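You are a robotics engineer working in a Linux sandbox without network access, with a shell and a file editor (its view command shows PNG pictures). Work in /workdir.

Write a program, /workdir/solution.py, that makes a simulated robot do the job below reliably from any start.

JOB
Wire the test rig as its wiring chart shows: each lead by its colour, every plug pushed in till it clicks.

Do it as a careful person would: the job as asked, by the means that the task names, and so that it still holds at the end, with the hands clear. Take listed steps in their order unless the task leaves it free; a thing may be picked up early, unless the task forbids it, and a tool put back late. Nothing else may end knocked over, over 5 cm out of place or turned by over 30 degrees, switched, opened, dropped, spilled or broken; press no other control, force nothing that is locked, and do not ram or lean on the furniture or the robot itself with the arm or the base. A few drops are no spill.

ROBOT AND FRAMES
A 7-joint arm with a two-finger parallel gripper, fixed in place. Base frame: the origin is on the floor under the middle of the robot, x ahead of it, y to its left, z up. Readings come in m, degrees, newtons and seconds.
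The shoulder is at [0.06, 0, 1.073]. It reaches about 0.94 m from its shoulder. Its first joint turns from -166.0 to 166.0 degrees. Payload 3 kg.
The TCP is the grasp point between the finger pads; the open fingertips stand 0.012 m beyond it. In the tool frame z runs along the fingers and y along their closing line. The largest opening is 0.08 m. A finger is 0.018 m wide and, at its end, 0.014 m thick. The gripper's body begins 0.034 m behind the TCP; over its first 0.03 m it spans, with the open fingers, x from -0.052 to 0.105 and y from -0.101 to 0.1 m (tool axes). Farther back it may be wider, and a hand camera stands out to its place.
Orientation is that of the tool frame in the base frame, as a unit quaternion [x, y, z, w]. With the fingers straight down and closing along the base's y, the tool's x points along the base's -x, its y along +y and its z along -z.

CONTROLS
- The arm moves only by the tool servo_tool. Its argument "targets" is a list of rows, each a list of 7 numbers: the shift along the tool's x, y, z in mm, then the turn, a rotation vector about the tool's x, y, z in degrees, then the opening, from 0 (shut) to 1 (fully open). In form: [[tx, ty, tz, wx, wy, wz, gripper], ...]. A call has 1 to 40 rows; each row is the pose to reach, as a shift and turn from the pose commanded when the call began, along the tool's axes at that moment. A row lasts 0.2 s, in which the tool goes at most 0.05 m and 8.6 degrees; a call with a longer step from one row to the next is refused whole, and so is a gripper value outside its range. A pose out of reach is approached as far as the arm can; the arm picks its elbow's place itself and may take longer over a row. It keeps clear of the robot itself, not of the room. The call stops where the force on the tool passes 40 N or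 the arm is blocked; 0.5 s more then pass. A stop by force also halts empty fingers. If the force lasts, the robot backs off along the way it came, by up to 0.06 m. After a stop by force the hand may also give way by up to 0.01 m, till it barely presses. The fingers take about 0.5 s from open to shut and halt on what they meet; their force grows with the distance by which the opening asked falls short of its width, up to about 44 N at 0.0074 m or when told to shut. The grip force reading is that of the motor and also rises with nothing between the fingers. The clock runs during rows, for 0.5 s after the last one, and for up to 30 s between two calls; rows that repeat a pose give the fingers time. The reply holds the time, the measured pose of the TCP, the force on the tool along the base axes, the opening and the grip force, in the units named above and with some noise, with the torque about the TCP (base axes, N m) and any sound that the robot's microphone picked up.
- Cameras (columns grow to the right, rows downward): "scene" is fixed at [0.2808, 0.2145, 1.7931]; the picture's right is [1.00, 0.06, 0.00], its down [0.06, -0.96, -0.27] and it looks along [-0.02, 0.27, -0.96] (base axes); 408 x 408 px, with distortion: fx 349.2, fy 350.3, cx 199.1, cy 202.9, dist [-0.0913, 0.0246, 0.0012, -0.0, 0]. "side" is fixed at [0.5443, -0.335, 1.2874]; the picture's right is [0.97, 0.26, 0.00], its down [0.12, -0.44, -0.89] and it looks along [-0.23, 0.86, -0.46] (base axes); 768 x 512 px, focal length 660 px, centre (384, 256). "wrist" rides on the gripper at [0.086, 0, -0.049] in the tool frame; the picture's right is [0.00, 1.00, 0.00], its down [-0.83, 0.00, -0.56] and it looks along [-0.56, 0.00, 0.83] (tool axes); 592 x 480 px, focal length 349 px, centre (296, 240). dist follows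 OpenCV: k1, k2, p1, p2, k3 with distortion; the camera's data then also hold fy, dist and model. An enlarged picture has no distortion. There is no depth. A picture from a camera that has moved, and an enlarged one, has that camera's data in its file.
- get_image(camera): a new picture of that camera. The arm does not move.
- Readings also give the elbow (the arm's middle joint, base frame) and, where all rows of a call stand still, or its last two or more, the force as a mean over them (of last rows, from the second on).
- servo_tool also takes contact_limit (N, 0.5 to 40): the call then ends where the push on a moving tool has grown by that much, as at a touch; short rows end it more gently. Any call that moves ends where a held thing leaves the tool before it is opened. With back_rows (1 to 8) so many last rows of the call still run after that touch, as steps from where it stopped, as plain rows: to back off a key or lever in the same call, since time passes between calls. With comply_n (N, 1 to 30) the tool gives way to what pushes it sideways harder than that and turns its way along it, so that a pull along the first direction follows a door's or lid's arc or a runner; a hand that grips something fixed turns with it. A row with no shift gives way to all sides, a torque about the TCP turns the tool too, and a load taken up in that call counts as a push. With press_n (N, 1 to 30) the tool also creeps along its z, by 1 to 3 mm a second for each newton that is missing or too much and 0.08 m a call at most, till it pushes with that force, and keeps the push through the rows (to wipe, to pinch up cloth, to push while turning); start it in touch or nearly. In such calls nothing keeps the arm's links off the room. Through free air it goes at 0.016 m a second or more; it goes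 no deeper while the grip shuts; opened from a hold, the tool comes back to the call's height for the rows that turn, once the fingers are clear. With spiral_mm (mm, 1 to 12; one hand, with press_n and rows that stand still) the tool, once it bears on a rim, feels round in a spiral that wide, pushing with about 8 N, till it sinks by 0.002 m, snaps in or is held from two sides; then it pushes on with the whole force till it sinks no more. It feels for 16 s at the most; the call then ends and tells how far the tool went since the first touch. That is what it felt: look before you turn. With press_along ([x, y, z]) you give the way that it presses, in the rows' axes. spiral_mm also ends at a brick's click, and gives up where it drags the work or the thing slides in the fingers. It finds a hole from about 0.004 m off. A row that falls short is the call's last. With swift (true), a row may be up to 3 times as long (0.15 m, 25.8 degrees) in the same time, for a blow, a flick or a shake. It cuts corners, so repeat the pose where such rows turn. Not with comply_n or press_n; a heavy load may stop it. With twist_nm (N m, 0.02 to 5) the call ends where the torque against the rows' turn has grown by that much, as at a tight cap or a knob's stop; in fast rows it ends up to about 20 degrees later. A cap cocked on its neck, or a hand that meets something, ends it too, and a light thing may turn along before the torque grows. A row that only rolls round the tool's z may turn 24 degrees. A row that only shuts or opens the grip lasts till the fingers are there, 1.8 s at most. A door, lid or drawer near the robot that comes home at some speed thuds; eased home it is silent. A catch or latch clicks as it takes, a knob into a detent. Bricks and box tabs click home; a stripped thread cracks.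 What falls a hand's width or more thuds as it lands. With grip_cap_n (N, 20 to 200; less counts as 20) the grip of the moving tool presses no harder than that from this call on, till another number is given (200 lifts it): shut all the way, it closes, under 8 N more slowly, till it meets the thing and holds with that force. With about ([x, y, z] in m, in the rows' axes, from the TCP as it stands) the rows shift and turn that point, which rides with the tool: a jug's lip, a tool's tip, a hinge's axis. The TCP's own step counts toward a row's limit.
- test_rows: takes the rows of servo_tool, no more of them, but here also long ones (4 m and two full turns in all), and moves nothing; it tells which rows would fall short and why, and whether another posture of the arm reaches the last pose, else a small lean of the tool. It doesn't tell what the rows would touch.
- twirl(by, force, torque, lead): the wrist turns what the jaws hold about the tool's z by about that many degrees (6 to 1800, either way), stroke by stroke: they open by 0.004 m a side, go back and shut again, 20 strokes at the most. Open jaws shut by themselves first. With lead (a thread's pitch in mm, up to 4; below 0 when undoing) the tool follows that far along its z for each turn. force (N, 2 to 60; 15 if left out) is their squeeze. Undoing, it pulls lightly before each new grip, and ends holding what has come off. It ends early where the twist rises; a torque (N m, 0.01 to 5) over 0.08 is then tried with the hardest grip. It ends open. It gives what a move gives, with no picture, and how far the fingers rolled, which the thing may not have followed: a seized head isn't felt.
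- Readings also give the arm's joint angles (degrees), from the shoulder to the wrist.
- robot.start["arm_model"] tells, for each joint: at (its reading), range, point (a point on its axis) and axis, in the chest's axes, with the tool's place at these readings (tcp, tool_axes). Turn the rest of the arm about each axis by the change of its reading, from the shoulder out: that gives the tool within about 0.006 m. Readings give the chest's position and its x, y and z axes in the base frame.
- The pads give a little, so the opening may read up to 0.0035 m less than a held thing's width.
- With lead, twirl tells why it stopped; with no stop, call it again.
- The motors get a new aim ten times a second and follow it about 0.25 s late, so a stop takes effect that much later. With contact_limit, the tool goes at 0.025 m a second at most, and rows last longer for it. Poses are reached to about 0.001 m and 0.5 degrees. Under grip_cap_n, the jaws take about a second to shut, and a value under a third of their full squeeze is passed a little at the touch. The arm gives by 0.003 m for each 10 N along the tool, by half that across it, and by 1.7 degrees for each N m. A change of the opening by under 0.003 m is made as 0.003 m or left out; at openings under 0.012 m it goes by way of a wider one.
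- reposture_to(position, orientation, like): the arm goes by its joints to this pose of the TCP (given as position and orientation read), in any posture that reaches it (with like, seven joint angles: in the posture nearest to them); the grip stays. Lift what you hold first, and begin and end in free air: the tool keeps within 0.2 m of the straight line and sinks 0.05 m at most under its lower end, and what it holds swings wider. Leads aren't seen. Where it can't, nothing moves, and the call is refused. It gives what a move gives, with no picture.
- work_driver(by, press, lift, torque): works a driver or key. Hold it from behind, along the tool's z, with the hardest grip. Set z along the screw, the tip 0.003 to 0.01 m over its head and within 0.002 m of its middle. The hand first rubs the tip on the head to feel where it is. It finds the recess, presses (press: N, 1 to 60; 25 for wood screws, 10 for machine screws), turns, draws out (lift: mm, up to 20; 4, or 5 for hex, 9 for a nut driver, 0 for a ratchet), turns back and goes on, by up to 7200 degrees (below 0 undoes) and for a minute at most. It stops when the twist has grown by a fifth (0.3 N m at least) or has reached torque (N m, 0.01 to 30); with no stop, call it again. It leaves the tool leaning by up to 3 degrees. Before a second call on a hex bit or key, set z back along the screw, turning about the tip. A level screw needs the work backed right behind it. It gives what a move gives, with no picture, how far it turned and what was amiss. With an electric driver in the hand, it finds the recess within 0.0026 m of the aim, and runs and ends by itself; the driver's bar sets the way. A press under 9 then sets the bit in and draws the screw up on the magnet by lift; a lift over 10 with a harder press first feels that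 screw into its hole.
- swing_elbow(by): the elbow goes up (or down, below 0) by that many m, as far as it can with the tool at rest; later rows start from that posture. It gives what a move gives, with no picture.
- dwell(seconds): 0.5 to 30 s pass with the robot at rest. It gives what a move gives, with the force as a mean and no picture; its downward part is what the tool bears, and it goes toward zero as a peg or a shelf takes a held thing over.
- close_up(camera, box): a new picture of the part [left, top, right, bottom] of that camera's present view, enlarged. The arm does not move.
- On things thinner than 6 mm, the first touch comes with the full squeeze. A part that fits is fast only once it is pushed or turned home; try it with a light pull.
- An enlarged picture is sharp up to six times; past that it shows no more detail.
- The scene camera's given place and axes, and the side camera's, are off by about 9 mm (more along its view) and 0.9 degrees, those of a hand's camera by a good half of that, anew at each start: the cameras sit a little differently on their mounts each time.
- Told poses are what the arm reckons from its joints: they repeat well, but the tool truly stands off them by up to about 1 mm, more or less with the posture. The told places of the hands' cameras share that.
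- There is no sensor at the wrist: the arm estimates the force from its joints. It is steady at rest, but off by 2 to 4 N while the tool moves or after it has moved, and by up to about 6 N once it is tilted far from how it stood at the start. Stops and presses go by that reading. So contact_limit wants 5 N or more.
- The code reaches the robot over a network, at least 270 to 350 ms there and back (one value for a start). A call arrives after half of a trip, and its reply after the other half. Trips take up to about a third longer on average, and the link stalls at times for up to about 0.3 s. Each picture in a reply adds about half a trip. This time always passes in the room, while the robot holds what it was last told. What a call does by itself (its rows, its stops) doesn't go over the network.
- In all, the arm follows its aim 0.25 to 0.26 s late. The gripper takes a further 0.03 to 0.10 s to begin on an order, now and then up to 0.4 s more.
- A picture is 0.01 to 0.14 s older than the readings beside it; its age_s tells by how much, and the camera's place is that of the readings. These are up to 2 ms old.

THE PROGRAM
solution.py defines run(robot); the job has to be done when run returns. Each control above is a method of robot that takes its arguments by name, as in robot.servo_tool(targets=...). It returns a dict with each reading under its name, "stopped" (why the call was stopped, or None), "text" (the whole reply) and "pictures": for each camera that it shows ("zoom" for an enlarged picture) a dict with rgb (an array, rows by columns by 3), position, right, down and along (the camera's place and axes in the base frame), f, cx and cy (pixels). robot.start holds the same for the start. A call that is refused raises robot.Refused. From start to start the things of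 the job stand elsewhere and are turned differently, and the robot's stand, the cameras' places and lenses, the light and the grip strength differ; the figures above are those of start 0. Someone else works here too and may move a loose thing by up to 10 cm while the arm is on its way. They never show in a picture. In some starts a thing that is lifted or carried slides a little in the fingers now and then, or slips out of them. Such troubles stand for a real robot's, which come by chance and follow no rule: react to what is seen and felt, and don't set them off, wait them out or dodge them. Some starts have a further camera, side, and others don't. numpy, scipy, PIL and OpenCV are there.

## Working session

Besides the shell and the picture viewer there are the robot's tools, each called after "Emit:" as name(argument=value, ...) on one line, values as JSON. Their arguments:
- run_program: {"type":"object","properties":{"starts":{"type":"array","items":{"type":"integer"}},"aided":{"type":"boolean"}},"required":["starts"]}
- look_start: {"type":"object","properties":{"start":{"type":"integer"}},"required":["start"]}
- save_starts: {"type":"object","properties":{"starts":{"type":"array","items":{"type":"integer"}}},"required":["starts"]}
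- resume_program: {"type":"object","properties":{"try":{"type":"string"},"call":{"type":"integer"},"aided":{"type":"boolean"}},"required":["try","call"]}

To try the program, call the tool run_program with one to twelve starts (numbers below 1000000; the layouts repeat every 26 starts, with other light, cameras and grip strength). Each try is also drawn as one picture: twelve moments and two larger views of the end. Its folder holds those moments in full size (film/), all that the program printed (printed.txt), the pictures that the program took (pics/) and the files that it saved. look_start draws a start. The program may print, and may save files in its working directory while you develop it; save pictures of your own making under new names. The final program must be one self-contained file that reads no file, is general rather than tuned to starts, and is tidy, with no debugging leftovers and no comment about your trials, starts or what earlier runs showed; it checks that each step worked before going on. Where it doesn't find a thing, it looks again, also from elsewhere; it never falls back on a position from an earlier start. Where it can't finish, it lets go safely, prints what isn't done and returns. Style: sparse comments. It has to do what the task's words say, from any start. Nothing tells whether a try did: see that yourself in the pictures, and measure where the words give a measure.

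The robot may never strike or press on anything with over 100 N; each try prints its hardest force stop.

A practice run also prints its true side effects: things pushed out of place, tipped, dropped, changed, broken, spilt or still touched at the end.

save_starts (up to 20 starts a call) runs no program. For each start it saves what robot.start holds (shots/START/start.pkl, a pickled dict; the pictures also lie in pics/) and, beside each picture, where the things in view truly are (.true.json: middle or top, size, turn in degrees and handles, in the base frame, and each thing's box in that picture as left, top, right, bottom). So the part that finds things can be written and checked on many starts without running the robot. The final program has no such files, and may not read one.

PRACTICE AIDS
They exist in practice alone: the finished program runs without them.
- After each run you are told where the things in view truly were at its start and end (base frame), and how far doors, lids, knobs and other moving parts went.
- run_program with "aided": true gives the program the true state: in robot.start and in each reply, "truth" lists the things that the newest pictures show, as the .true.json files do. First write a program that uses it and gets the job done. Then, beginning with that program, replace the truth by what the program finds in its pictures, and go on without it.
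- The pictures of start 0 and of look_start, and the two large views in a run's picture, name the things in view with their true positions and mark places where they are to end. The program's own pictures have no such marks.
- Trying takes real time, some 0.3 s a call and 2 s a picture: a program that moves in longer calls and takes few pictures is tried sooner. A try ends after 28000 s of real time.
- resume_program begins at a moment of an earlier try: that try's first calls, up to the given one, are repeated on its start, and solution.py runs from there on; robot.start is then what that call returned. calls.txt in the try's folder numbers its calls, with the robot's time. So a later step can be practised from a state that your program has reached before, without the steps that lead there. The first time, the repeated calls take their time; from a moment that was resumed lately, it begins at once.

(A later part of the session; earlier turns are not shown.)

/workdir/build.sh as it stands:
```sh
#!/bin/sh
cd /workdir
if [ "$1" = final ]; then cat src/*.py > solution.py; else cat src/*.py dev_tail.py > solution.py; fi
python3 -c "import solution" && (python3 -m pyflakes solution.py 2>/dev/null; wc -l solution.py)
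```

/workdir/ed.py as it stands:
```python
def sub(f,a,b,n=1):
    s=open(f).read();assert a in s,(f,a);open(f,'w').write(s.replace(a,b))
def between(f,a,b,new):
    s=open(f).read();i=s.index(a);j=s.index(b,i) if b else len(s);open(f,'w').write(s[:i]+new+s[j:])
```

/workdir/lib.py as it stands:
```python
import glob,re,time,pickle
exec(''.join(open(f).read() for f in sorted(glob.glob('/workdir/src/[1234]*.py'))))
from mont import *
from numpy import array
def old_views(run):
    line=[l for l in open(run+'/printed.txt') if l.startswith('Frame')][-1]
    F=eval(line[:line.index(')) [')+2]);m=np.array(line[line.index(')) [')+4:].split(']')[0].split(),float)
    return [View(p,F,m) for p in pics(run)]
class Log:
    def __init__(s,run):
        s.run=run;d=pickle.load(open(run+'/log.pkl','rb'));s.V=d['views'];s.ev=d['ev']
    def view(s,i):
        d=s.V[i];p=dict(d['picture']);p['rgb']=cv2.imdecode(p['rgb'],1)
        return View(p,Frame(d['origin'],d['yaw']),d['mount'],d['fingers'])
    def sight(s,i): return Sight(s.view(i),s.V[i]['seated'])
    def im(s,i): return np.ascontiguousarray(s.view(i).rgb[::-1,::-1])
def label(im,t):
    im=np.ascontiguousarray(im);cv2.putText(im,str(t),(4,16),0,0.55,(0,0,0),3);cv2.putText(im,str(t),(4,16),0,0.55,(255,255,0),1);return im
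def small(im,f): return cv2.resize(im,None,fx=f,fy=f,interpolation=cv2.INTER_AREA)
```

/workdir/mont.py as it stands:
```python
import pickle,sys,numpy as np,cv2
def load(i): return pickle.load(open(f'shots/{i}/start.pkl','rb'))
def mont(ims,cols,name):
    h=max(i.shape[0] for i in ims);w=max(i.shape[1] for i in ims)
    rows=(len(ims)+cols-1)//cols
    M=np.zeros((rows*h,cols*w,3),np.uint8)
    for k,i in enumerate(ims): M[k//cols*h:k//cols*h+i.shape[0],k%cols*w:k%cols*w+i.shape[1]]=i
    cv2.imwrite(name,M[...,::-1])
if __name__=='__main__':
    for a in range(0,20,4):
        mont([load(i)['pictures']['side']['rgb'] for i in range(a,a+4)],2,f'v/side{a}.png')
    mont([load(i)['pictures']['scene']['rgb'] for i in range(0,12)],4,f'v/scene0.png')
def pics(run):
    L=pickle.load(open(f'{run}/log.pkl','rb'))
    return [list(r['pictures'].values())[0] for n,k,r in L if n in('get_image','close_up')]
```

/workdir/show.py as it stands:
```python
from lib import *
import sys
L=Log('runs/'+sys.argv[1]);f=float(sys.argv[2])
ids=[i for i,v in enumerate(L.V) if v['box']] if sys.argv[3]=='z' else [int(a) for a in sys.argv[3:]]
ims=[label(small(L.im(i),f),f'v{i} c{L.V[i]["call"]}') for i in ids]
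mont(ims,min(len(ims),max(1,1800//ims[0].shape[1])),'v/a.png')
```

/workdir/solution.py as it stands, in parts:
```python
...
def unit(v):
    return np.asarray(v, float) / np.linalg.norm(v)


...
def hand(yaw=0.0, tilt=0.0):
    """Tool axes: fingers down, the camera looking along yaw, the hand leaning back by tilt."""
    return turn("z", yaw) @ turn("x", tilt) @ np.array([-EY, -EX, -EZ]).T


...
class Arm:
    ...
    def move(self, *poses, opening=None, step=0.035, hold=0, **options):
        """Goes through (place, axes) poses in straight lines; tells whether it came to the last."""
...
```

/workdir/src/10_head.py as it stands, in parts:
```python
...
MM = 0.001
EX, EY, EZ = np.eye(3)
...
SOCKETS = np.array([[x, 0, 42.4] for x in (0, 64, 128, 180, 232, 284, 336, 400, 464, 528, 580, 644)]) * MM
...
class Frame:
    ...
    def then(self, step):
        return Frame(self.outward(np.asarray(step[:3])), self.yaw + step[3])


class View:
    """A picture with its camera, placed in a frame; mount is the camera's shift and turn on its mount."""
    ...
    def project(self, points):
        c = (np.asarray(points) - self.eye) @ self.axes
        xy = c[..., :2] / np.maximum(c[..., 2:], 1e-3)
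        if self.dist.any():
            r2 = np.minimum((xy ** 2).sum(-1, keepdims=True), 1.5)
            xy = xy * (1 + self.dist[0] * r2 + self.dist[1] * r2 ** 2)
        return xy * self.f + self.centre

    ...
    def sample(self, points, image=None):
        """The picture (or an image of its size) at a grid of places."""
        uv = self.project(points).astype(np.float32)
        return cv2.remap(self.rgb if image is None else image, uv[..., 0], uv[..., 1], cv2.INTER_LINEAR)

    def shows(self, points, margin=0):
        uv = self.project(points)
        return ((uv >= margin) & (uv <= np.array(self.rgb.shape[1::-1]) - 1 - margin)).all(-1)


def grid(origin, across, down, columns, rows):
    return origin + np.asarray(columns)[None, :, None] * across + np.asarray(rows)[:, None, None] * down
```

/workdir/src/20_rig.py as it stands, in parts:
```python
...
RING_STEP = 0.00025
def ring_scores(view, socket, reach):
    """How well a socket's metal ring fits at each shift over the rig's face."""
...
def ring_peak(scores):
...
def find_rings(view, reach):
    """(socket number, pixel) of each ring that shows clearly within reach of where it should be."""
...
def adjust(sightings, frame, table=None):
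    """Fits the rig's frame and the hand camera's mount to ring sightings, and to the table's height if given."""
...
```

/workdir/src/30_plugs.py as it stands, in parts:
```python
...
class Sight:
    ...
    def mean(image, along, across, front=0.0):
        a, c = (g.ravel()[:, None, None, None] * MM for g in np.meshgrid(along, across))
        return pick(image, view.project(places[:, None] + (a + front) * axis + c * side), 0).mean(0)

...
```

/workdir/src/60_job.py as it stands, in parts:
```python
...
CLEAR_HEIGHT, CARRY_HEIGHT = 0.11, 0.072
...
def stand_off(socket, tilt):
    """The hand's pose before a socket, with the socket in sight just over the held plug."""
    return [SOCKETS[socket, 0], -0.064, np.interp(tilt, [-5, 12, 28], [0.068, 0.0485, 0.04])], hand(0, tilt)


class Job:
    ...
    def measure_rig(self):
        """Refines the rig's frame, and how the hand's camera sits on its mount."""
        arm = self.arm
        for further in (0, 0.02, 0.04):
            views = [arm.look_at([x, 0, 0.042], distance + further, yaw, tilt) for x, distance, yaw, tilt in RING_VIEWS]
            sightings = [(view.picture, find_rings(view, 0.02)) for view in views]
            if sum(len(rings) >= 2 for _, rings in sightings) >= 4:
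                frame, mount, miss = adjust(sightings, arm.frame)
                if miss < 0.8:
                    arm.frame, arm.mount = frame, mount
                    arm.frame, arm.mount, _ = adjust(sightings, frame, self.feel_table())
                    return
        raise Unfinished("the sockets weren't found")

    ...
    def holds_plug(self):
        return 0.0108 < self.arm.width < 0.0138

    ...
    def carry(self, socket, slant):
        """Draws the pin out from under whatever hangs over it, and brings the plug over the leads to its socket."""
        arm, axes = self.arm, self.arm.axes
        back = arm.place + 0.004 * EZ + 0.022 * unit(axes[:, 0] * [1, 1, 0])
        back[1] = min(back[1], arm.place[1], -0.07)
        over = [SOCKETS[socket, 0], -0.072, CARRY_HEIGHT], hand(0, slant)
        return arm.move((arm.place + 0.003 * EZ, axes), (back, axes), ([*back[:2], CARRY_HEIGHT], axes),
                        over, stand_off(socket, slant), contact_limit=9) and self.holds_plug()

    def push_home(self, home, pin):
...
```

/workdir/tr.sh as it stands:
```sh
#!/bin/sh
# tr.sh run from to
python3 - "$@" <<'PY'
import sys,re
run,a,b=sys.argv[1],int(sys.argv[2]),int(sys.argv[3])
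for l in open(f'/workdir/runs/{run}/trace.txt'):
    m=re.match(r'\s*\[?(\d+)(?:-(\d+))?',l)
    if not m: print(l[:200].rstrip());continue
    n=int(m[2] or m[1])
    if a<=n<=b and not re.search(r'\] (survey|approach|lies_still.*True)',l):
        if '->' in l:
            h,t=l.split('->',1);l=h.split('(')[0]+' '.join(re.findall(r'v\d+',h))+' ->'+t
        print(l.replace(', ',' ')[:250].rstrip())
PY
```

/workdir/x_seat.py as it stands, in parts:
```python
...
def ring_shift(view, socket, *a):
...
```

```bash
cd /workdir && python3 show.py 019_start214 0.75 0 1 2 3 4 5 6 7; cat src/20_rig.py; ./tr.sh 019_start214 0 50 | head
```

```text
# ---------------------------------------------------------------- rig and chart

def colour_blobs(view):
    h, s, v = hsv(cv2.GaussianBlur(view.rgb, (0, 0), 0.8))
    blobs = {}
    for name, (hue, spread, saturation) in MARK_HUES.items():
        mask = ((hue_gap(h, hue) < spread) & (s > saturation) & (v > 0.12)).astype(np.uint8)
        if name != "yellow":
            mask = cv2.morphologyEx(cv2.medianBlur(mask, 3), cv2.MORPH_CLOSE, np.ones((11, 11), np.uint8))
        count, _, stats, centres = cv2.connectedComponentsWithStats(cv2.medianBlur(mask, 5))
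        order = sorted(range(1, count), key=lambda i: -stats[i, 4])[:8]
        blobs[name] = [(centres[i], np.sqrt(stats[i, 4])) for i in order if stats[i, 4] >= 20]
    return blobs


def find_rig(view):
    """The rig's (x, y, z, yaw) in the view's frame, from the row of its coloured parts; None if unseen."""
    blobs = colour_blobs(view)
    marks = np.array([m[1] for m in RIG_MARKS]) * MM

    def matches(pose):
        places = Frame(pose[:3], pose[3]).outward(marks)
        found = []
        for k, ((name, _, size), place, uv) in enumerate(zip(RIG_MARKS, places, view.project(places))):
            scale = max((place - view.eye) @ view.axes[:, 2], 0.05) / view.f[0]
            near = [(np.linalg.norm(c - uv) * scale, k, tuple(c)) for c, side in blobs[name]
                    if 0.5 < side * scale / (size * MM) < 1.7]
            if near and min(near)[0] < 0.025:
                found.append(min(near))
        return found

    best, best_score = None, 0
    for i, j in itertools.combinations(range(len(marks)), 2):
        length = marks[j, 0] - marks[i, 0]
        for (a, _), (b, _) in itertools.product(blobs[RIG_MARKS[i][0]], blobs[RIG_MARKS[j][0]]):
            rays = view.rays([a, b])
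            if length < 0.3 or rays[:, 2].max() > -0.1 or np.allclose(a, b):
                continue
            rays /= -rays[:, 2:]
            span = rays[1] - rays[0]
            yaw = np.degrees(np.arctan2(span[1], span[0]))
            first = view.eye + rays[0] * length / np.linalg.norm(span)
            pose = np.r_[first - turn("z", yaw) @ marks[i], yaw]
            found = matches(pose)
            score = sum(1 - 20 * miss for miss, _, _ in found)
            if len(found) >= 4 and score > best_score:
                best, best_score = (pose, found), score
    if best is None:
        return None
    pose, found = best
    seen, pixels = marks[[f[1] for f in found]], np.array([f[2] for f in found])
    return least_squares(lambda q: (view.project(Frame(q[:3], q[3]).outward(seen)) - pixels).ravel(),
                         pose, loss="soft_l1", x_scale=[0.01, 0.01, 0.01, 1]).x


RING_STEP = 0.00025


def ring_scores(view, socket, reach):
    """How well a socket's metal ring fits at each shift over the rig's face."""
    t = np.arange(-44, 45) * RING_STEP
    radius = np.hypot(*np.meshgrid(t, t))
    ring = np.exp(-0.5 * ((radius - 0.0078) / 0.001) ** 2).astype(np.float32)
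    mask = ((radius > 0.005) & (radius < 0.0108)).astype(np.float32)
    g = np.arange(-44 - round(reach / RING_STEP), 45 + round(reach / RING_STEP)) * RING_STEP
    face = view.sample(grid(socket, EX, EZ, g, g)).min(2).astype(np.float32)
    scores = cv2.matchTemplate(face, ring, cv2.TM_CCOEFF_NORMED, mask=mask)
    return np.where(np.abs(scores) <= 1, scores, 0)


def ring_peak(scores):
    inner = scores[1:-1, 1:-1]
    i, j = np.array(np.unravel_index(inner.argmax(), inner.shape)) + 1

    def between(a, b, c):
        return np.clip(0.5 * (a - c) / min(a - 2 * b + c, -1e-9), -1, 1)

    middle = len(scores) // 2
    shift = [j - middle + between(*scores[i, j - 1:j + 2]), 0, i - middle + between(*scores[i - 1:i + 2, j])]
    return np.array(shift) * RING_STEP, scores[i, j]


def ring_shift(view, socket, reach=0.003):
    """How far a socket's ring shows from where it should be, and how clearly."""
    return ring_peak(ring_scores(view, socket, reach))


def find_rings(view, reach):
    """(socket number, pixel) of each ring that shows clearly within reach of where it should be."""
    clear = [k for k, s in enumerate(SOCKETS) if view.shows(s, 25)
             and np.sum((s - view.eye) ** 2) / -view.eye[1] / view.f[0] < 0.0016]
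    if not clear:
        return []
    shift, _ = ring_peak(sum(np.maximum(ring_scores(view, SOCKETS[k], reach), 0) ** 2 for k in clear))
    rings = []
    for k in clear:
        fine, score = ring_shift(view, SOCKETS[k] + shift, 0.004)
        if score > 0.55:
            rings.append((k, view.project(SOCKETS[k] + shift + fine)))
    return rings


def adjust(sightings, frame, table=None):
    """Fits the rig's frame and the hand camera's mount to ring sightings, and to the table's height if given."""
    def misses(q):
        moved, mount = frame.then(np.r_[q[:3] * MM, q[3]]), np.r_[q[4:7] * MM, np.radians(q[7:])]
        out = [(View(picture, moved, mount).project(SOCKETS[[k for k, _ in rings]]) - [uv for _, uv in rings]).ravel()
               for picture, rings in sightings if rings]
        out += [q[4:7] / 8, q[7:] / 0.8, [0 if table is None else (moved.origin[2] - table) / MM * 30]]
        return np.concatenate(out)

    fit = least_squares(misses, np.zeros(10))
    fit = least_squares(misses, fit.x, loss="soft_l1")
    q = fit.x
    return (frame.then(np.r_[q[:3] * MM, q[3]]), np.r_[q[4:7] * MM, np.radians(q[7:])],
            float(np.sqrt(np.mean(fit.fun[:-7] ** 2))))


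[0-2] face_rig  -> None
   3 t5 study_chart [321.2 -59.7 360.4] F [0.5 -0.4 0.3] w 79.9
[2-4] study_chart  -> (blue yellow blue yellow white green orange white green orange red red)
[40-40] lay_down  -> None
[40-42] withdraw  -> None
```

View /workdir/v/a.png

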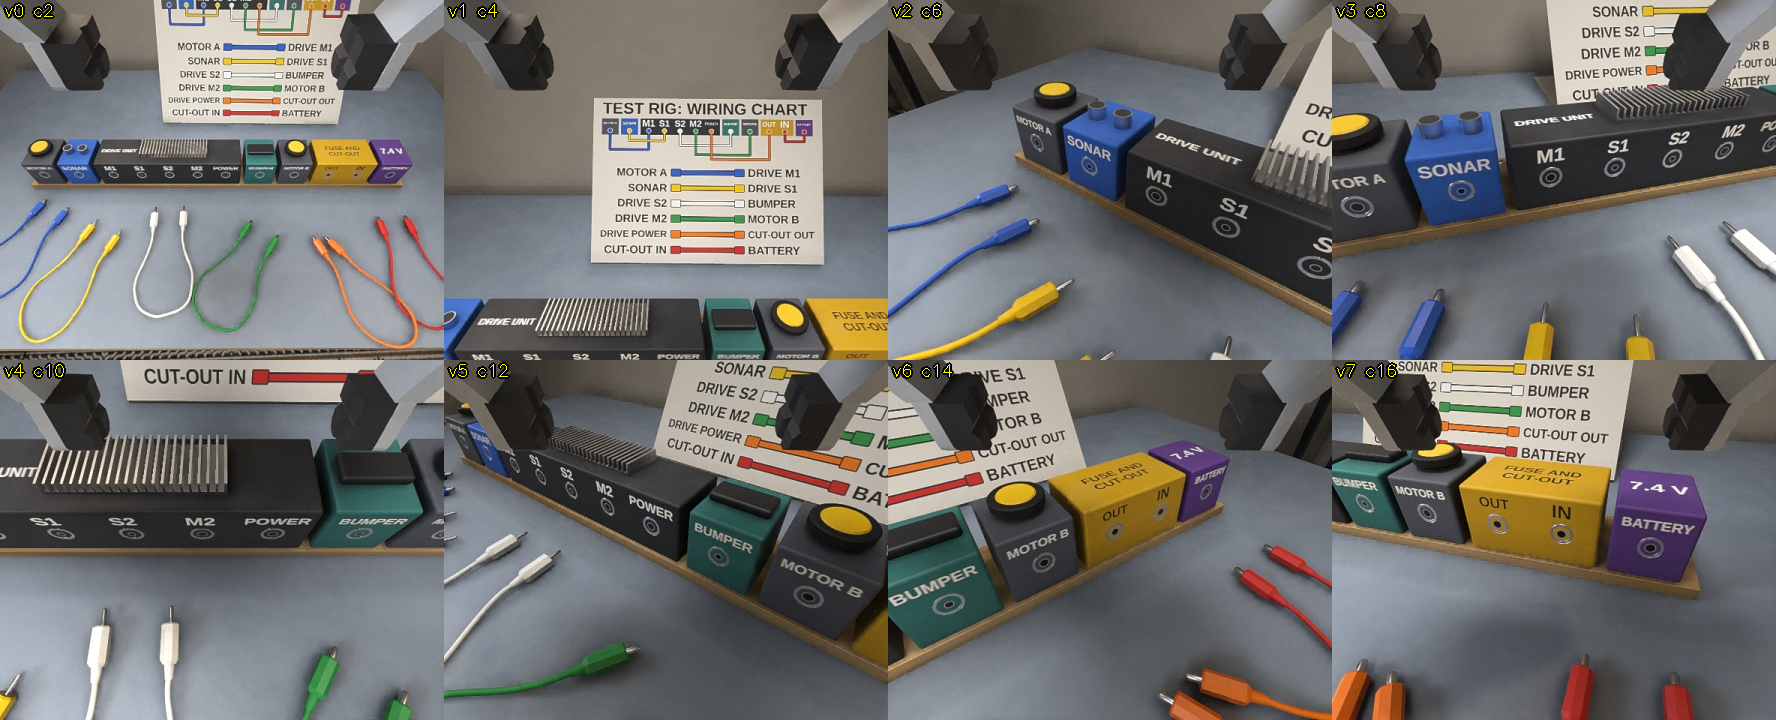

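```bash
cd /workdir && cat lib.py | head -40; cat > t14.py <<'E'
from lib import *
rows=[]
for r in sorted(glob.glob('runs/019_*')):
    L=Log(r);out=[];tiles=[]
    for i in range(2,8):
        v=L.view(i)
        clear=[k for k,s in enumerate(SOCKETS) if v.shows(s,25) and np.sum((s-v.eye)**2)/-v.eye[1]/v.f[0]<0.0016]
        if not clear: out.append('-');tiles.append(np.zeros((121,242,3),np.uint8));continue
        sh,_=ring_peak(sum(np.maximum(ring_scores(v,SOCKETS[k],0.02),0)**2 for k in clear))
        sc=[ring_shift(v,SOCKETS[k]+sh,0.004)[1] for k in clear]
        out.append(','.join(f'{s*100:.0f}' for s in sc))
        g=np.arange(-60,61)*RING_STEP
        for k in (clear[0],clear[-1]): tiles.append(v.sample(grid(SOCKETS[k]+sh,EX,-EZ,g,g)).astype(np.uint8))
    print(r[-3:],' | '.join(out),' held',[round(float(e[3][1]),2) for e in L.ev if e[0]=='ring_shift'] and min(round(float(e[3][1]),2) for e in L.ev if e[0]=='ring_shift'))
    rows.append(np.concatenate(tiles,1))
from PIL import Image
Image.fromarray(np.concatenate(rows,0)).save('v/a.png')
E
python3 t14.py
```

```text
import glob,re,time,pickle
exec(''.join(open(f).read() for f in sorted(glob.glob('/workdir/src/[1234]*.py'))))
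from mont import *
from numpy import array
def old_views(run):
    line=[l for l in open(run+'/printed.txt') if l.startswith('Frame')][-1]
    F=eval(line[:line.index(')) [')+2]);m=np.array(line[line.index(')) [')+4:].split(']')[0].split(),float)
    return [View(p,F,m) for p in pics(run)]
class Log:
    def __init__(s,run):
        s.run=run;d=pickle.load(open(run+'/log.pkl','rb'));s.V=d['views'];s.ev=d['ev']
    def view(s,i):
        d=s.V[i];p=dict(d['picture']);p['rgb']=cv2.imdecode(p['rgb'],1)
        return View(p,Frame(d['origin'],d['yaw']),d['mount'],d['fingers'])
    def sight(s,i): return Sight(s.view(i),s.V[i]['seated'])
    def im(s,i): return np.ascontiguousarray(s.view(i).rgb[::-1,::-1])
def label(im,t):
    im=np.ascontiguousarray(im);cv2.putText(im,str(t),(4,16),0,0.55,(0,0,0),3);cv2.putText(im,str(t),(4,16),0,0.55,(255,255,0),1);return im
def small(im,f): return cv2.resize(im,None,fx=f,fy=f,interpolation=cv2.INTER_AREA)
208 86,93,96,96,96 | 84,84,91,92,95,95 | 94,93,93 | 88,92,94,95 | 95,93,90,88 | 80,75,64,83  held 0.42
209 39,85,91,94,94 | 17,10,79,89,92,93 | 94,96,94 | 89,88,84,89 | 92,94,90,86 | 81,79,69,79  held 0.62
210 62,75,96,95,91 | 75,83,90,92,93,20 | 95,93,93 | 80,85,87,93 | 92,95,89,83 | 73,71,74,83  held 0.77
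211 65,87,92,93,91 | 81,90,81,88,94,94 | 94,93,93 | 86,89,90,42 | 94,94,91,88 | 81,81,73,86  held 0.61
212 9,78,90,93,91 | 82,88,80,90,94,93 | 95,95,93 | 88,93,91,93 | 93,92,89,39 | 84,82,78,45  held 0.69
213 82,91,94,96,95 | 80,88,83,91,95,96 | 96,95,95 | 91,93,92,93 | 92,93,93,87 | 73,79,78,85  held 0.75
214 75,87,94,94,76 | 78,83,86,90,94,95 | 89,91,91 | 88,91,88,91 | 92,90,90,88 | 83,83,72,78  held []
215 78,88,91,92,78 | 78,79,82,90,94,94 | 94,94,93 | 91,92,87,92 | 84,88,91,86 | 87,81,78,85  held 0.69
221 78,86,95,98,97 | 74,82,84,89,93,93 | 92,93,91 | 87,89,89,95 | 93,90,86,84 | 75,74,69,90  held 0.59
223 90,94,94,95,65 | 86,91,84,91,94,95 | 95,95,95 | 91,93,92,94 | 94,94,90,89 | 81,78,67,85  held 0.66
```

View /workdir/v/a.png

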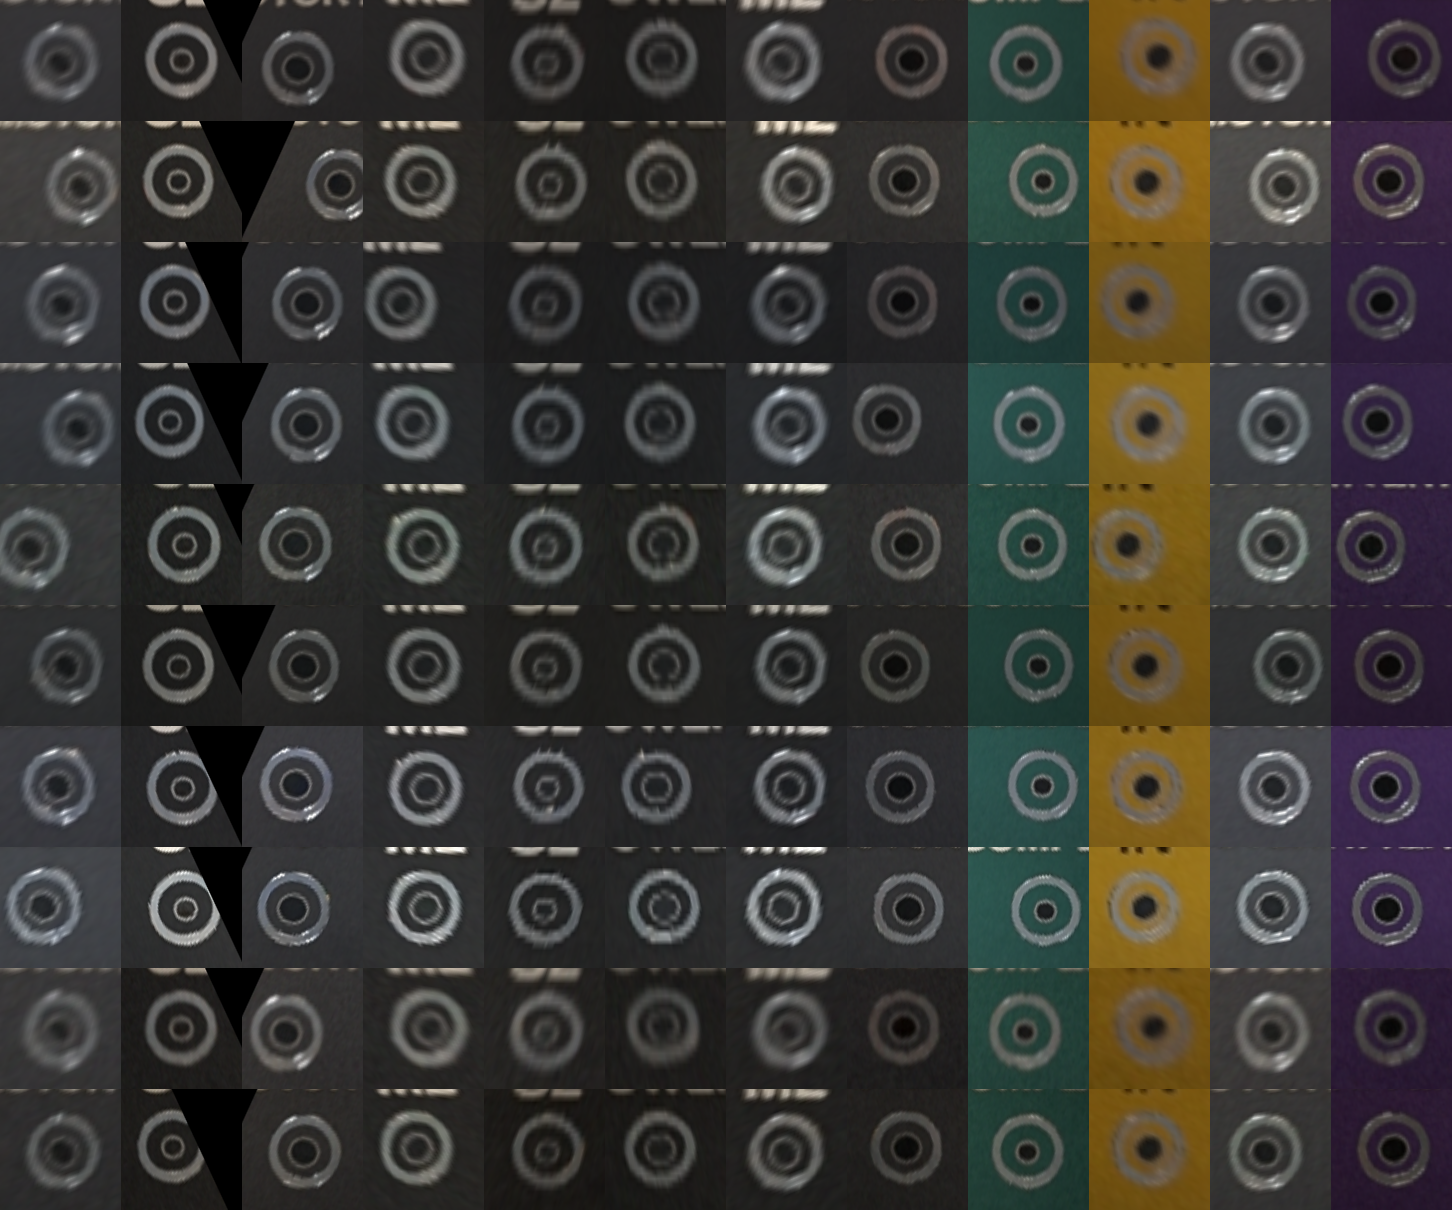

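```bash
cd /workdir && cat > t15.py <<'E'
from lib import *
import sys
np.set_printoptions(suppress=True,precision=2,linewidth=200)
for r in sorted(glob.glob('runs/019_*')):
    L=Log(r)
    for base in (2,8,14) if r.endswith('214') else (2,):
        vs=[L.view(i) for i in range(base,base+6)]
        S=[(v.picture,find_rings(v,0.02)) for v in vs]
        F0=Frame(L.V[base]['origin'],L.V[base]['yaw'])
        F,m,miss=adjust(S,F0)
        p=vs[0].picture
        print(r[-3:],'miss %.2f'%miss,'d',(F.origin-F0.origin)@F0.axes*1000,'%.2f'%(F.yaw-F0.yaw),'z %.4f'%F.origin[2],m[:3]*1000,np.degrees(m[3:]),{k:p[k] for k in p if k in('f','dist')})
        if r.endswith('214') and base==2:
            for pic,rings in S:
                print('   ',[k for k,_ in rings],(View(pic,F,m).project(SOCKETS[[k for k,_ in rings]])-[uv for _,uv in rings]).T.round(1).tolist(),pic.get('age_s'))
E
python3 t15.py
```

```text
208 miss 0.18 d [-0.53  3.53 -2.89] -0.30 z 0.7397 [-0.81 -1.2   6.86] [0.34 0.13 0.5 ] {'f': 348.6}
209 miss 0.48 d [ 2.52 -0.24 15.16] -0.25 z 0.7419 [-3.42 -1.5  -8.3 ] [-0.35  0.43  0.36] {'f': 348.6}
210 miss 0.27 d [ 5.1  -3.5  13.82] 0.07 z 0.7412 [ 2.13 -0.64 -7.86] [ 0.01 -0.56 -0.01] {'f': 348.6}
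211 miss 0.15 d [-2.52  0.75 10.41] 0.07 z 0.7403 [ 5.03 -0.85 -2.51] [-0.33 -0.21  0.1 ] {'f': 348.6}
212 miss 0.39 d [  2.86 -12.32  10.18] 1.01 z 0.7398 [-1.61 -6.24 -6.14] [-0.08  0.12 -0.68] {'f': 348.6}
213 miss 0.14 d [-3.64  3.21  8.63] 0.39 z 0.7401 [-0.13  4.59  1.05] [-0.02  0.37 -0.25] {'f': 348.6}
214 miss 0.98 d [1.64 5.2  2.92] 0.49 z 0.7409 [0.38 2.25 7.7 ] [ 0.03  0.   -0.45] {'f': 348.6}
    [0, 1, 2, 3, 4] [[-1.0, -1.1, -0.8, -0.5, -0.6], [-1.1, -1.0, -0.9, -0.6, -0.6]] 0.022
    [0, 1, 2, 3, 4, 5] [[-1.3, -1.0, -0.5, -0.3, -0.1, 0.0], [0.2, 0.1, 0.0, 0.1, 0.2, 0.3]] 0.029
    [4, 5, 6] [[-0.6, -0.8, -1.0], [0.1, 0.1, 0.1]] 0.033
    [5, 6, 7, 8] [[0.5, 0.6, 0.7, 1.8], [0.3, 0.3, 0.2, 0.7]] 0.043
    [7, 8, 9, 10] [[0.3, 0.4, 0.5, 0.6], [-0.7, -0.6, -0.6, -0.4]] 0.048
    [8, 9, 10, 11] [[2.0, 2.1, 2.5, 3.5], [1.2, 1.1, 0.7, 0.6]] 0.029
214 miss 0.81 d [1.37 5.63 2.95] 0.48 z 0.7409 [0.44 1.97 7.62] [-0.14  0.09 -0.44] {'f': 348.6}
214 miss 0.83 d [ 1.6   6.02 -3.2 ] 0.47 z 0.7348 [ 0.05 -2.83 11.92] [-0.18  0.13 -0.41] {'f': 348.6}
215 miss 0.18 d [4.35 3.27 3.85] 0.59 z 0.7412 [-2.    4.91  6.12] [ 0.37 -0.03 -0.43] {'f': 348.6}
221 miss 0.36 d [-5.72  3.15  0.58] 0.24 z 0.7409 [2.2  0.88 7.27] [0.08 0.26 0.02] {'f': 348.6}
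223 miss 0.20 d [3.6  4.42 4.33] -0.26 z 0.7408 [ 2.23 -0.76  4.09] [-0.09 -0.53  0.31] {'f': 348.6}
```

```bash
cd /workdir && cat > t16.py <<'E'
from lib import *
import sys
np.set_printoptions(suppress=True,precision=2,linewidth=200)
for r in sorted(glob.glob('runs/01[179]_*')):
    L=Log(r)
    vs=[L.view(i) for i in range(2,8)]
    S=[(v.picture,find_rings(v,0.02)) for v in vs]
    if sum(len(x[1])>1 for x in S)<5: continue
    frame=Frame(L.V[2]['origin'],L.V[2]['yaw'])
    def misses(q,w):
        moved, mount = frame.then(np.r_[q[:3] * MM, q[3]]), np.r_[q[4:7] * MM, np.radians(q[7:10])]
        T=(SOCKETS-SOCKETS.mean(0))*(1+q[10]/1000)+SOCKETS.mean(0); T[:,2]+=q[11]/1000*(T[:,0]-0.32)
        out = [(View(picture, moved, mount).project(T[[k for k, _ in rings]]) - [uv for _, uv in rings]).ravel() for picture, rings in S if rings]
        return np.concatenate(out+[q[4:7] / 8, q[7:10] / 0.8,q[10:]*w])
    res=[]
    for w in (100,0.01):
        f=least_squares(misses,np.zeros(12),args=(w,));res.append((np.sqrt(np.mean(f.fun[:-8]**2)),f.x))
    sh=np.array([e[3][0] for e in L.ev if e[0]=='ring_shift' and e[3][1]>0.5]).reshape(-1,3)*1000
    print(r[5:],'%.2f %.2f'%(res[0][0],res[1][0]),res[1][1][10:],'ringshift max',np.abs(sh).max(0,initial=0)[[0,2]])
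E
python3 t16.py
```

```text
011_start10 0.18 0.18 [-0.14 -0.28] ringshift max [0.41 0.62]
011_start12 0.24 0.23 [-0.3   0.14] ringshift max [0.24 0.34]
011_start2 0.21 0.13 [0.78 0.88] ringshift max [0.3  0.45]
011_start3 0.19 0.19 [ 0.27 -0.17] ringshift max [0. 0.]
011_start6 0.16 0.13 [0.47 0.17] ringshift max [0.45 0.46]
011_start7 0.18 0.15 [-0.43  0.2 ] ringshift max [0.25 0.31]
011_start8 0.30 0.27 [-0.67 -0.39] ringshift max [0.21 0.54]
011_start9 0.23 0.23 [-0.02  0.43] ringshift max [0.24 0.36]
017_start104 0.20 0.18 [0.37 0.44] ringshift max [0.19 0.22]
017_start105 0.21 0.20 [ 0.07 -0.58] ringshift max [0.23 0.27]
017_start106 0.30 0.26 [-0.53  0.46] ringshift max [0.34 0.37]
017_start108 0.36 0.15 [ 1.14 -1.33] ringshift max [0.81 0.21]
017_start109 0.15 0.12 [0.43 0.5 ] ringshift max [0.64 0.56]
017_start115 0.19 0.19 [ 0.17 -0.07] ringshift max [0.24 0.28]
017_start117 0.44 0.36 [ 1.14 -0.46] ringshift max [0.39 0.76]
017_start119 0.19 0.17 [ 0.26 -0.26] ringshift max [0.29 0.93]
017_start126 0.21 0.18 [ 0.46 -0.33] ringshift max [0.26 0.34]
017_start128 0.16 0.16 [0.02 0.3 ] ringshift max [0.69 0.27]
019_start208 0.18 0.17 [-0.15  0.42] ringshift max [0.34 0.7 ]
019_start209 0.47 0.39 [ 1.41 -0.43] ringshift max [0.44 0.58]
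019_start210 0.27 0.21 [0.76 0.07] ringshift max [0.28 0.37]
019_start211 0.15 0.12 [-0.33  0.39] ringshift max [0.31 0.33]
019_start212 0.39 0.26 [-1.21  0.7 ] ringshift max [0.46 1.09]
019_start213 0.14 0.14 [0.07 0.41] ringshift max [0.39 0.24]
019_start214 0.96 0.42 [ 3.8  -1.19] ringshift max [0. 0.]
019_start215 0.18 0.17 [-0.03  0.39] ringshift max [0.27 0.37]
019_start221 0.36 0.35 [-0.44 -0.6 ] ringshift max [0.82 0.84]
019_start223 0.20 0.20 [-0.14  0.29] ringshift max [0.41 0.3 ]
```

```bash
cd /workdir && python3 - <<'E'
from ed import *
sub('src/60_job.py','if miss < 0.8:','if miss < 2.5:')
E
./build.sh; ./tr.sh 019_start210 212 232 | cut -c1-150 | head -16; echo; ./tr.sh 019_start221 305 420 | cut -c1-150 | grep -E "plan v.* v.* v|False|stopped|None|next_plug|w 0|let_go"| head -40
```

```text
1438 solution.py
[208-212] next_plug  -> (<white [245.7 -121.7 6.5] yaw -12.0 pitch 0.0 s 1.00> 4)
[216-216] place_plug v54 v55 -> <white [244.4 -120.6 7.8] yaw -11.1 pitch -3.2 s 0.73>
[216-216] plan v54 v55 -> <G [245.0 -119.2 14.6] yaw -1 tilt 12 open 26  cost 1.21>
   217 t481 approach [245.0 -118.8 109.9] F [1.0 0.3 1.4] w 79.7
[218-218] plan v54 v55 v56 -> <G [245.0 -119.1 14.6] yaw -0 tilt 12 open 26  cost 1.10>
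   219 t484 take [245.0 -132.1 73.6] F [0.2 1.0 0.9] w 25.9
   220 t486 take [244.4 -125.0 43.9] F [-0.4 -0.8 1.0] w 25.9
   221 t488 take [244.8 -122.0 30.0] F [0.8 1.6 0.6] w 25.9
   222 t490 take [244.7 -119.8 18.7] F [0.1 0.1 4.4] w 25.9
   223 t492 take [244.8 -120.1 19.0] F [0.5 -0.5 4.2] w 25.9  stopped in row 7: the force on the tool changed by
[218-223] take  -> False
[212-223] connect  -> False
   224 t497 let_go [245.5 -137.8 106.5] F [0.4 1.0 -0.6] w 25.9
[226-226] seat_of v57 -> <orange [229.9 -21.5 36.2] yaw -3.0 pitch 16.0 s 0.16>
[224-226] inspect  -> None
[226-230] next_plug  -> (<white [267.5 -145.9 6.5] yaw 6.0 pitch 0.0 s 1.00> 7)

[309-309] plan v75 v76 v77 -> <G [109.6 -72.4 14.6] yaw 4 tilt 12 open 26  cost 0.01>
   323 t691 let_go [64.7 -17.1 49.4] F [-0.4 -1.9 -0.5] w 22.2
   324 t694 let_go [64.8 -22.3 108.5] F [-0.5 -0.9 0.1] w 22.2
[324-326] next_plug  -> (<blue [123.0 -142.6 6.5] yaw -6.0 pitch 0.0 s 0.99> 2)
[332-332] plan v80 v81 v82 -> <G [125.9 -143.8 14.6] yaw -9 tilt 12 open 22  cost 0.82>
   339 t718 carry [124.7 -157.7 20.3] F [0.7 2.8 1.3] w 12.0  stopped in row 3: the force on the tool changed by
[338-339] carry  -> False
   340 t719 lay_down [124.7 -158.3 21.1] F [0.7 3.2 1.1] w 12.0  stopped in row 2: the force on the tool changed by
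[339-340] lay_down  -> None
[326-340] connect  -> False
   341 t722 let_go [125.2 -157.5 21.1] F [-0.1 0.4 -0.3] w 28.2
   342 t726 let_go [122.1 -179.4 106.4] F [1.1 -1.4 0.1] w 28.2
[342-344] inspect  -> None
[344-346] next_plug  -> (<blue [66.8 -158.7 6.5] yaw 0.0 pitch 0.0 s 0.98> 0)
[352-352] plan v85 v86 v87 -> <G [65.8 -190.4 12.9] yaw -2 tilt 4 open 16 TOW ([23.0 -226.7 13.6] 1.845) cost 0.49>
   360 t755 let_go [22.6 -225.9 14.1] F [-0.5 -0.6 0.1] w 27.6
   361 t760 let_go [23.1 -233.4 109.6] F [0.3 0.4 -2.2] w 27.6
[361-363] next_plug  -> (<blue [22.5 -190.1 6.5] yaw 18.0 pitch 0.0 s 1.00> 0)
[369-369] plan v89 v90 v91 -> <G [22.9 -194.2 14.6] yaw 17 tilt 12 open 26  cost 0.07>
   383 t808 let_go [0.9 -16.4 50.7] F [0.2 -1.8 0.1] w 21.9
   384 t811 let_go [1.4 -21.7 108.6] F [0.5 -0.2 0.2] w 21.9
[384-386] next_plug  -> (<blue [118.1 -142.8 6.5] yaw -6.0 pitch 0.0 s 1.00> 2)
[392-392] plan v94 v95 v96 -> <G [117.1 -140.4 14.6] yaw -1 tilt 12 open 26  cost 0.54>
   396 t829 take [116.6 -141.5 23.0] F [-0.6 -1.0 1.1] w 25.5  stopped in row 7: the force on the tool changed by
[392-396] take  -> False
[386-396] connect  -> False
   397 t833 let_go [117.1 -159.9 107.4] F [0.1 -0.7 -0.2] w 25.5
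[397-399] inspect  -> None
[399-401] next_plug  -> (<blue [118.8 -134.9 6.5] yaw -66.0 pitch 0.0 s 0.99> 2)
[407-407] plan v99 v100 v101 -> <G [111.5 -135.9 15.4] yaw -64 tilt 21 open 22  cost 1.88>
```

```bash
cd /workdir && python3 - <<'E'
from lib import *
A=Log('runs/019_start221');B=Log('runs/019_start212');C=Log('runs/019_start210')
z=[i for i,v in enumerate(B.V) if v['box']][-4:]
ims=[label(small(A.im(i),0.75),f'221 v{i}') for i in (80,82,96,101)]+[label(small(C.im(56),0.75),'210 v56')]+[label(small(B.im(i),0.75),f'212 v{i}') for i in z[1:]]
mont(ims,4,'v/a.png')
E
```

```text
(no output)
```

View /workdir/v/a.png

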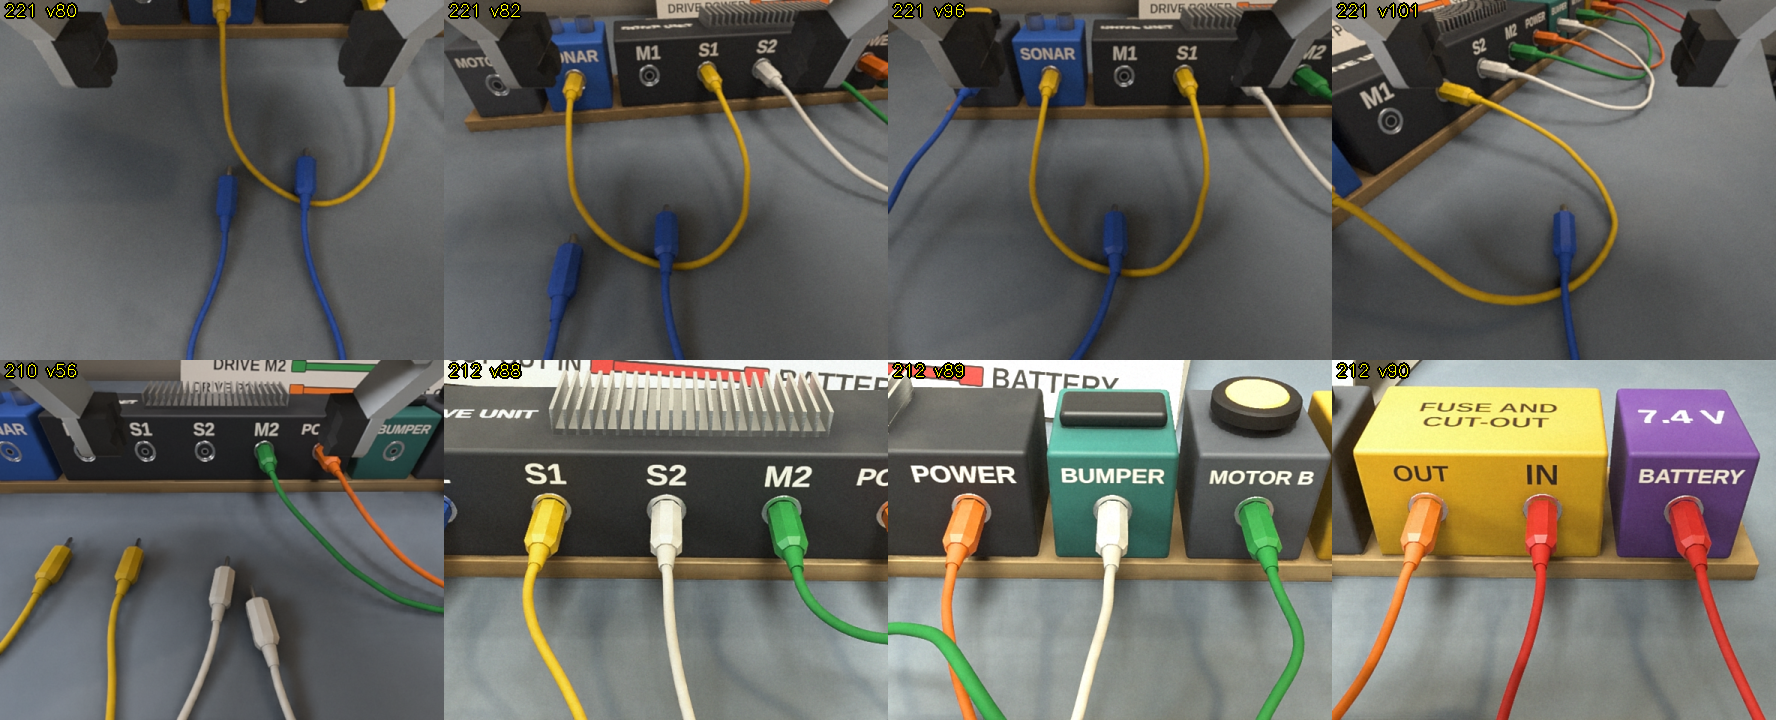

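```bash
cd /workdir && python3 - <<'E'
from ed import *
sub('src/60_job.py','''        over = [SOCKETS[socket, 0], -0.072, CARRY_HEIGHT], hand(0, slant)
        return arm.move((arm.place + 0.003 * EZ, axes), (back, axes), ([*back[:2], CARRY_HEIGHT], axes),
                        over, stand_off(socket, slant), contact_limit=9) and self.holds_plug()
''','''        if not arm.move((arm.place + 0.003 * EZ, axes), (back, axes), contact_limit=6):
            back = arm.place + 0.003 * unit(arm.place - back)
        up, over = ([*back[:2], CARRY_HEIGHT], axes), ([SOCKETS[socket, 0], -0.072, CARRY_HEIGHT], hand(0, slant))
        return self.holds_plug() and arm.move(up, over, stand_off(socket, slant), contact_limit=9) and self.holds_plug()
''')
E
./build.sh; awk 'length>120' src/*.py; sed -n '/^def unit/,/^$/p' solution.py
```

```text
1439 solution.py
def unit(v):
    return np.asarray(v, float) / np.linalg.norm(v)
```

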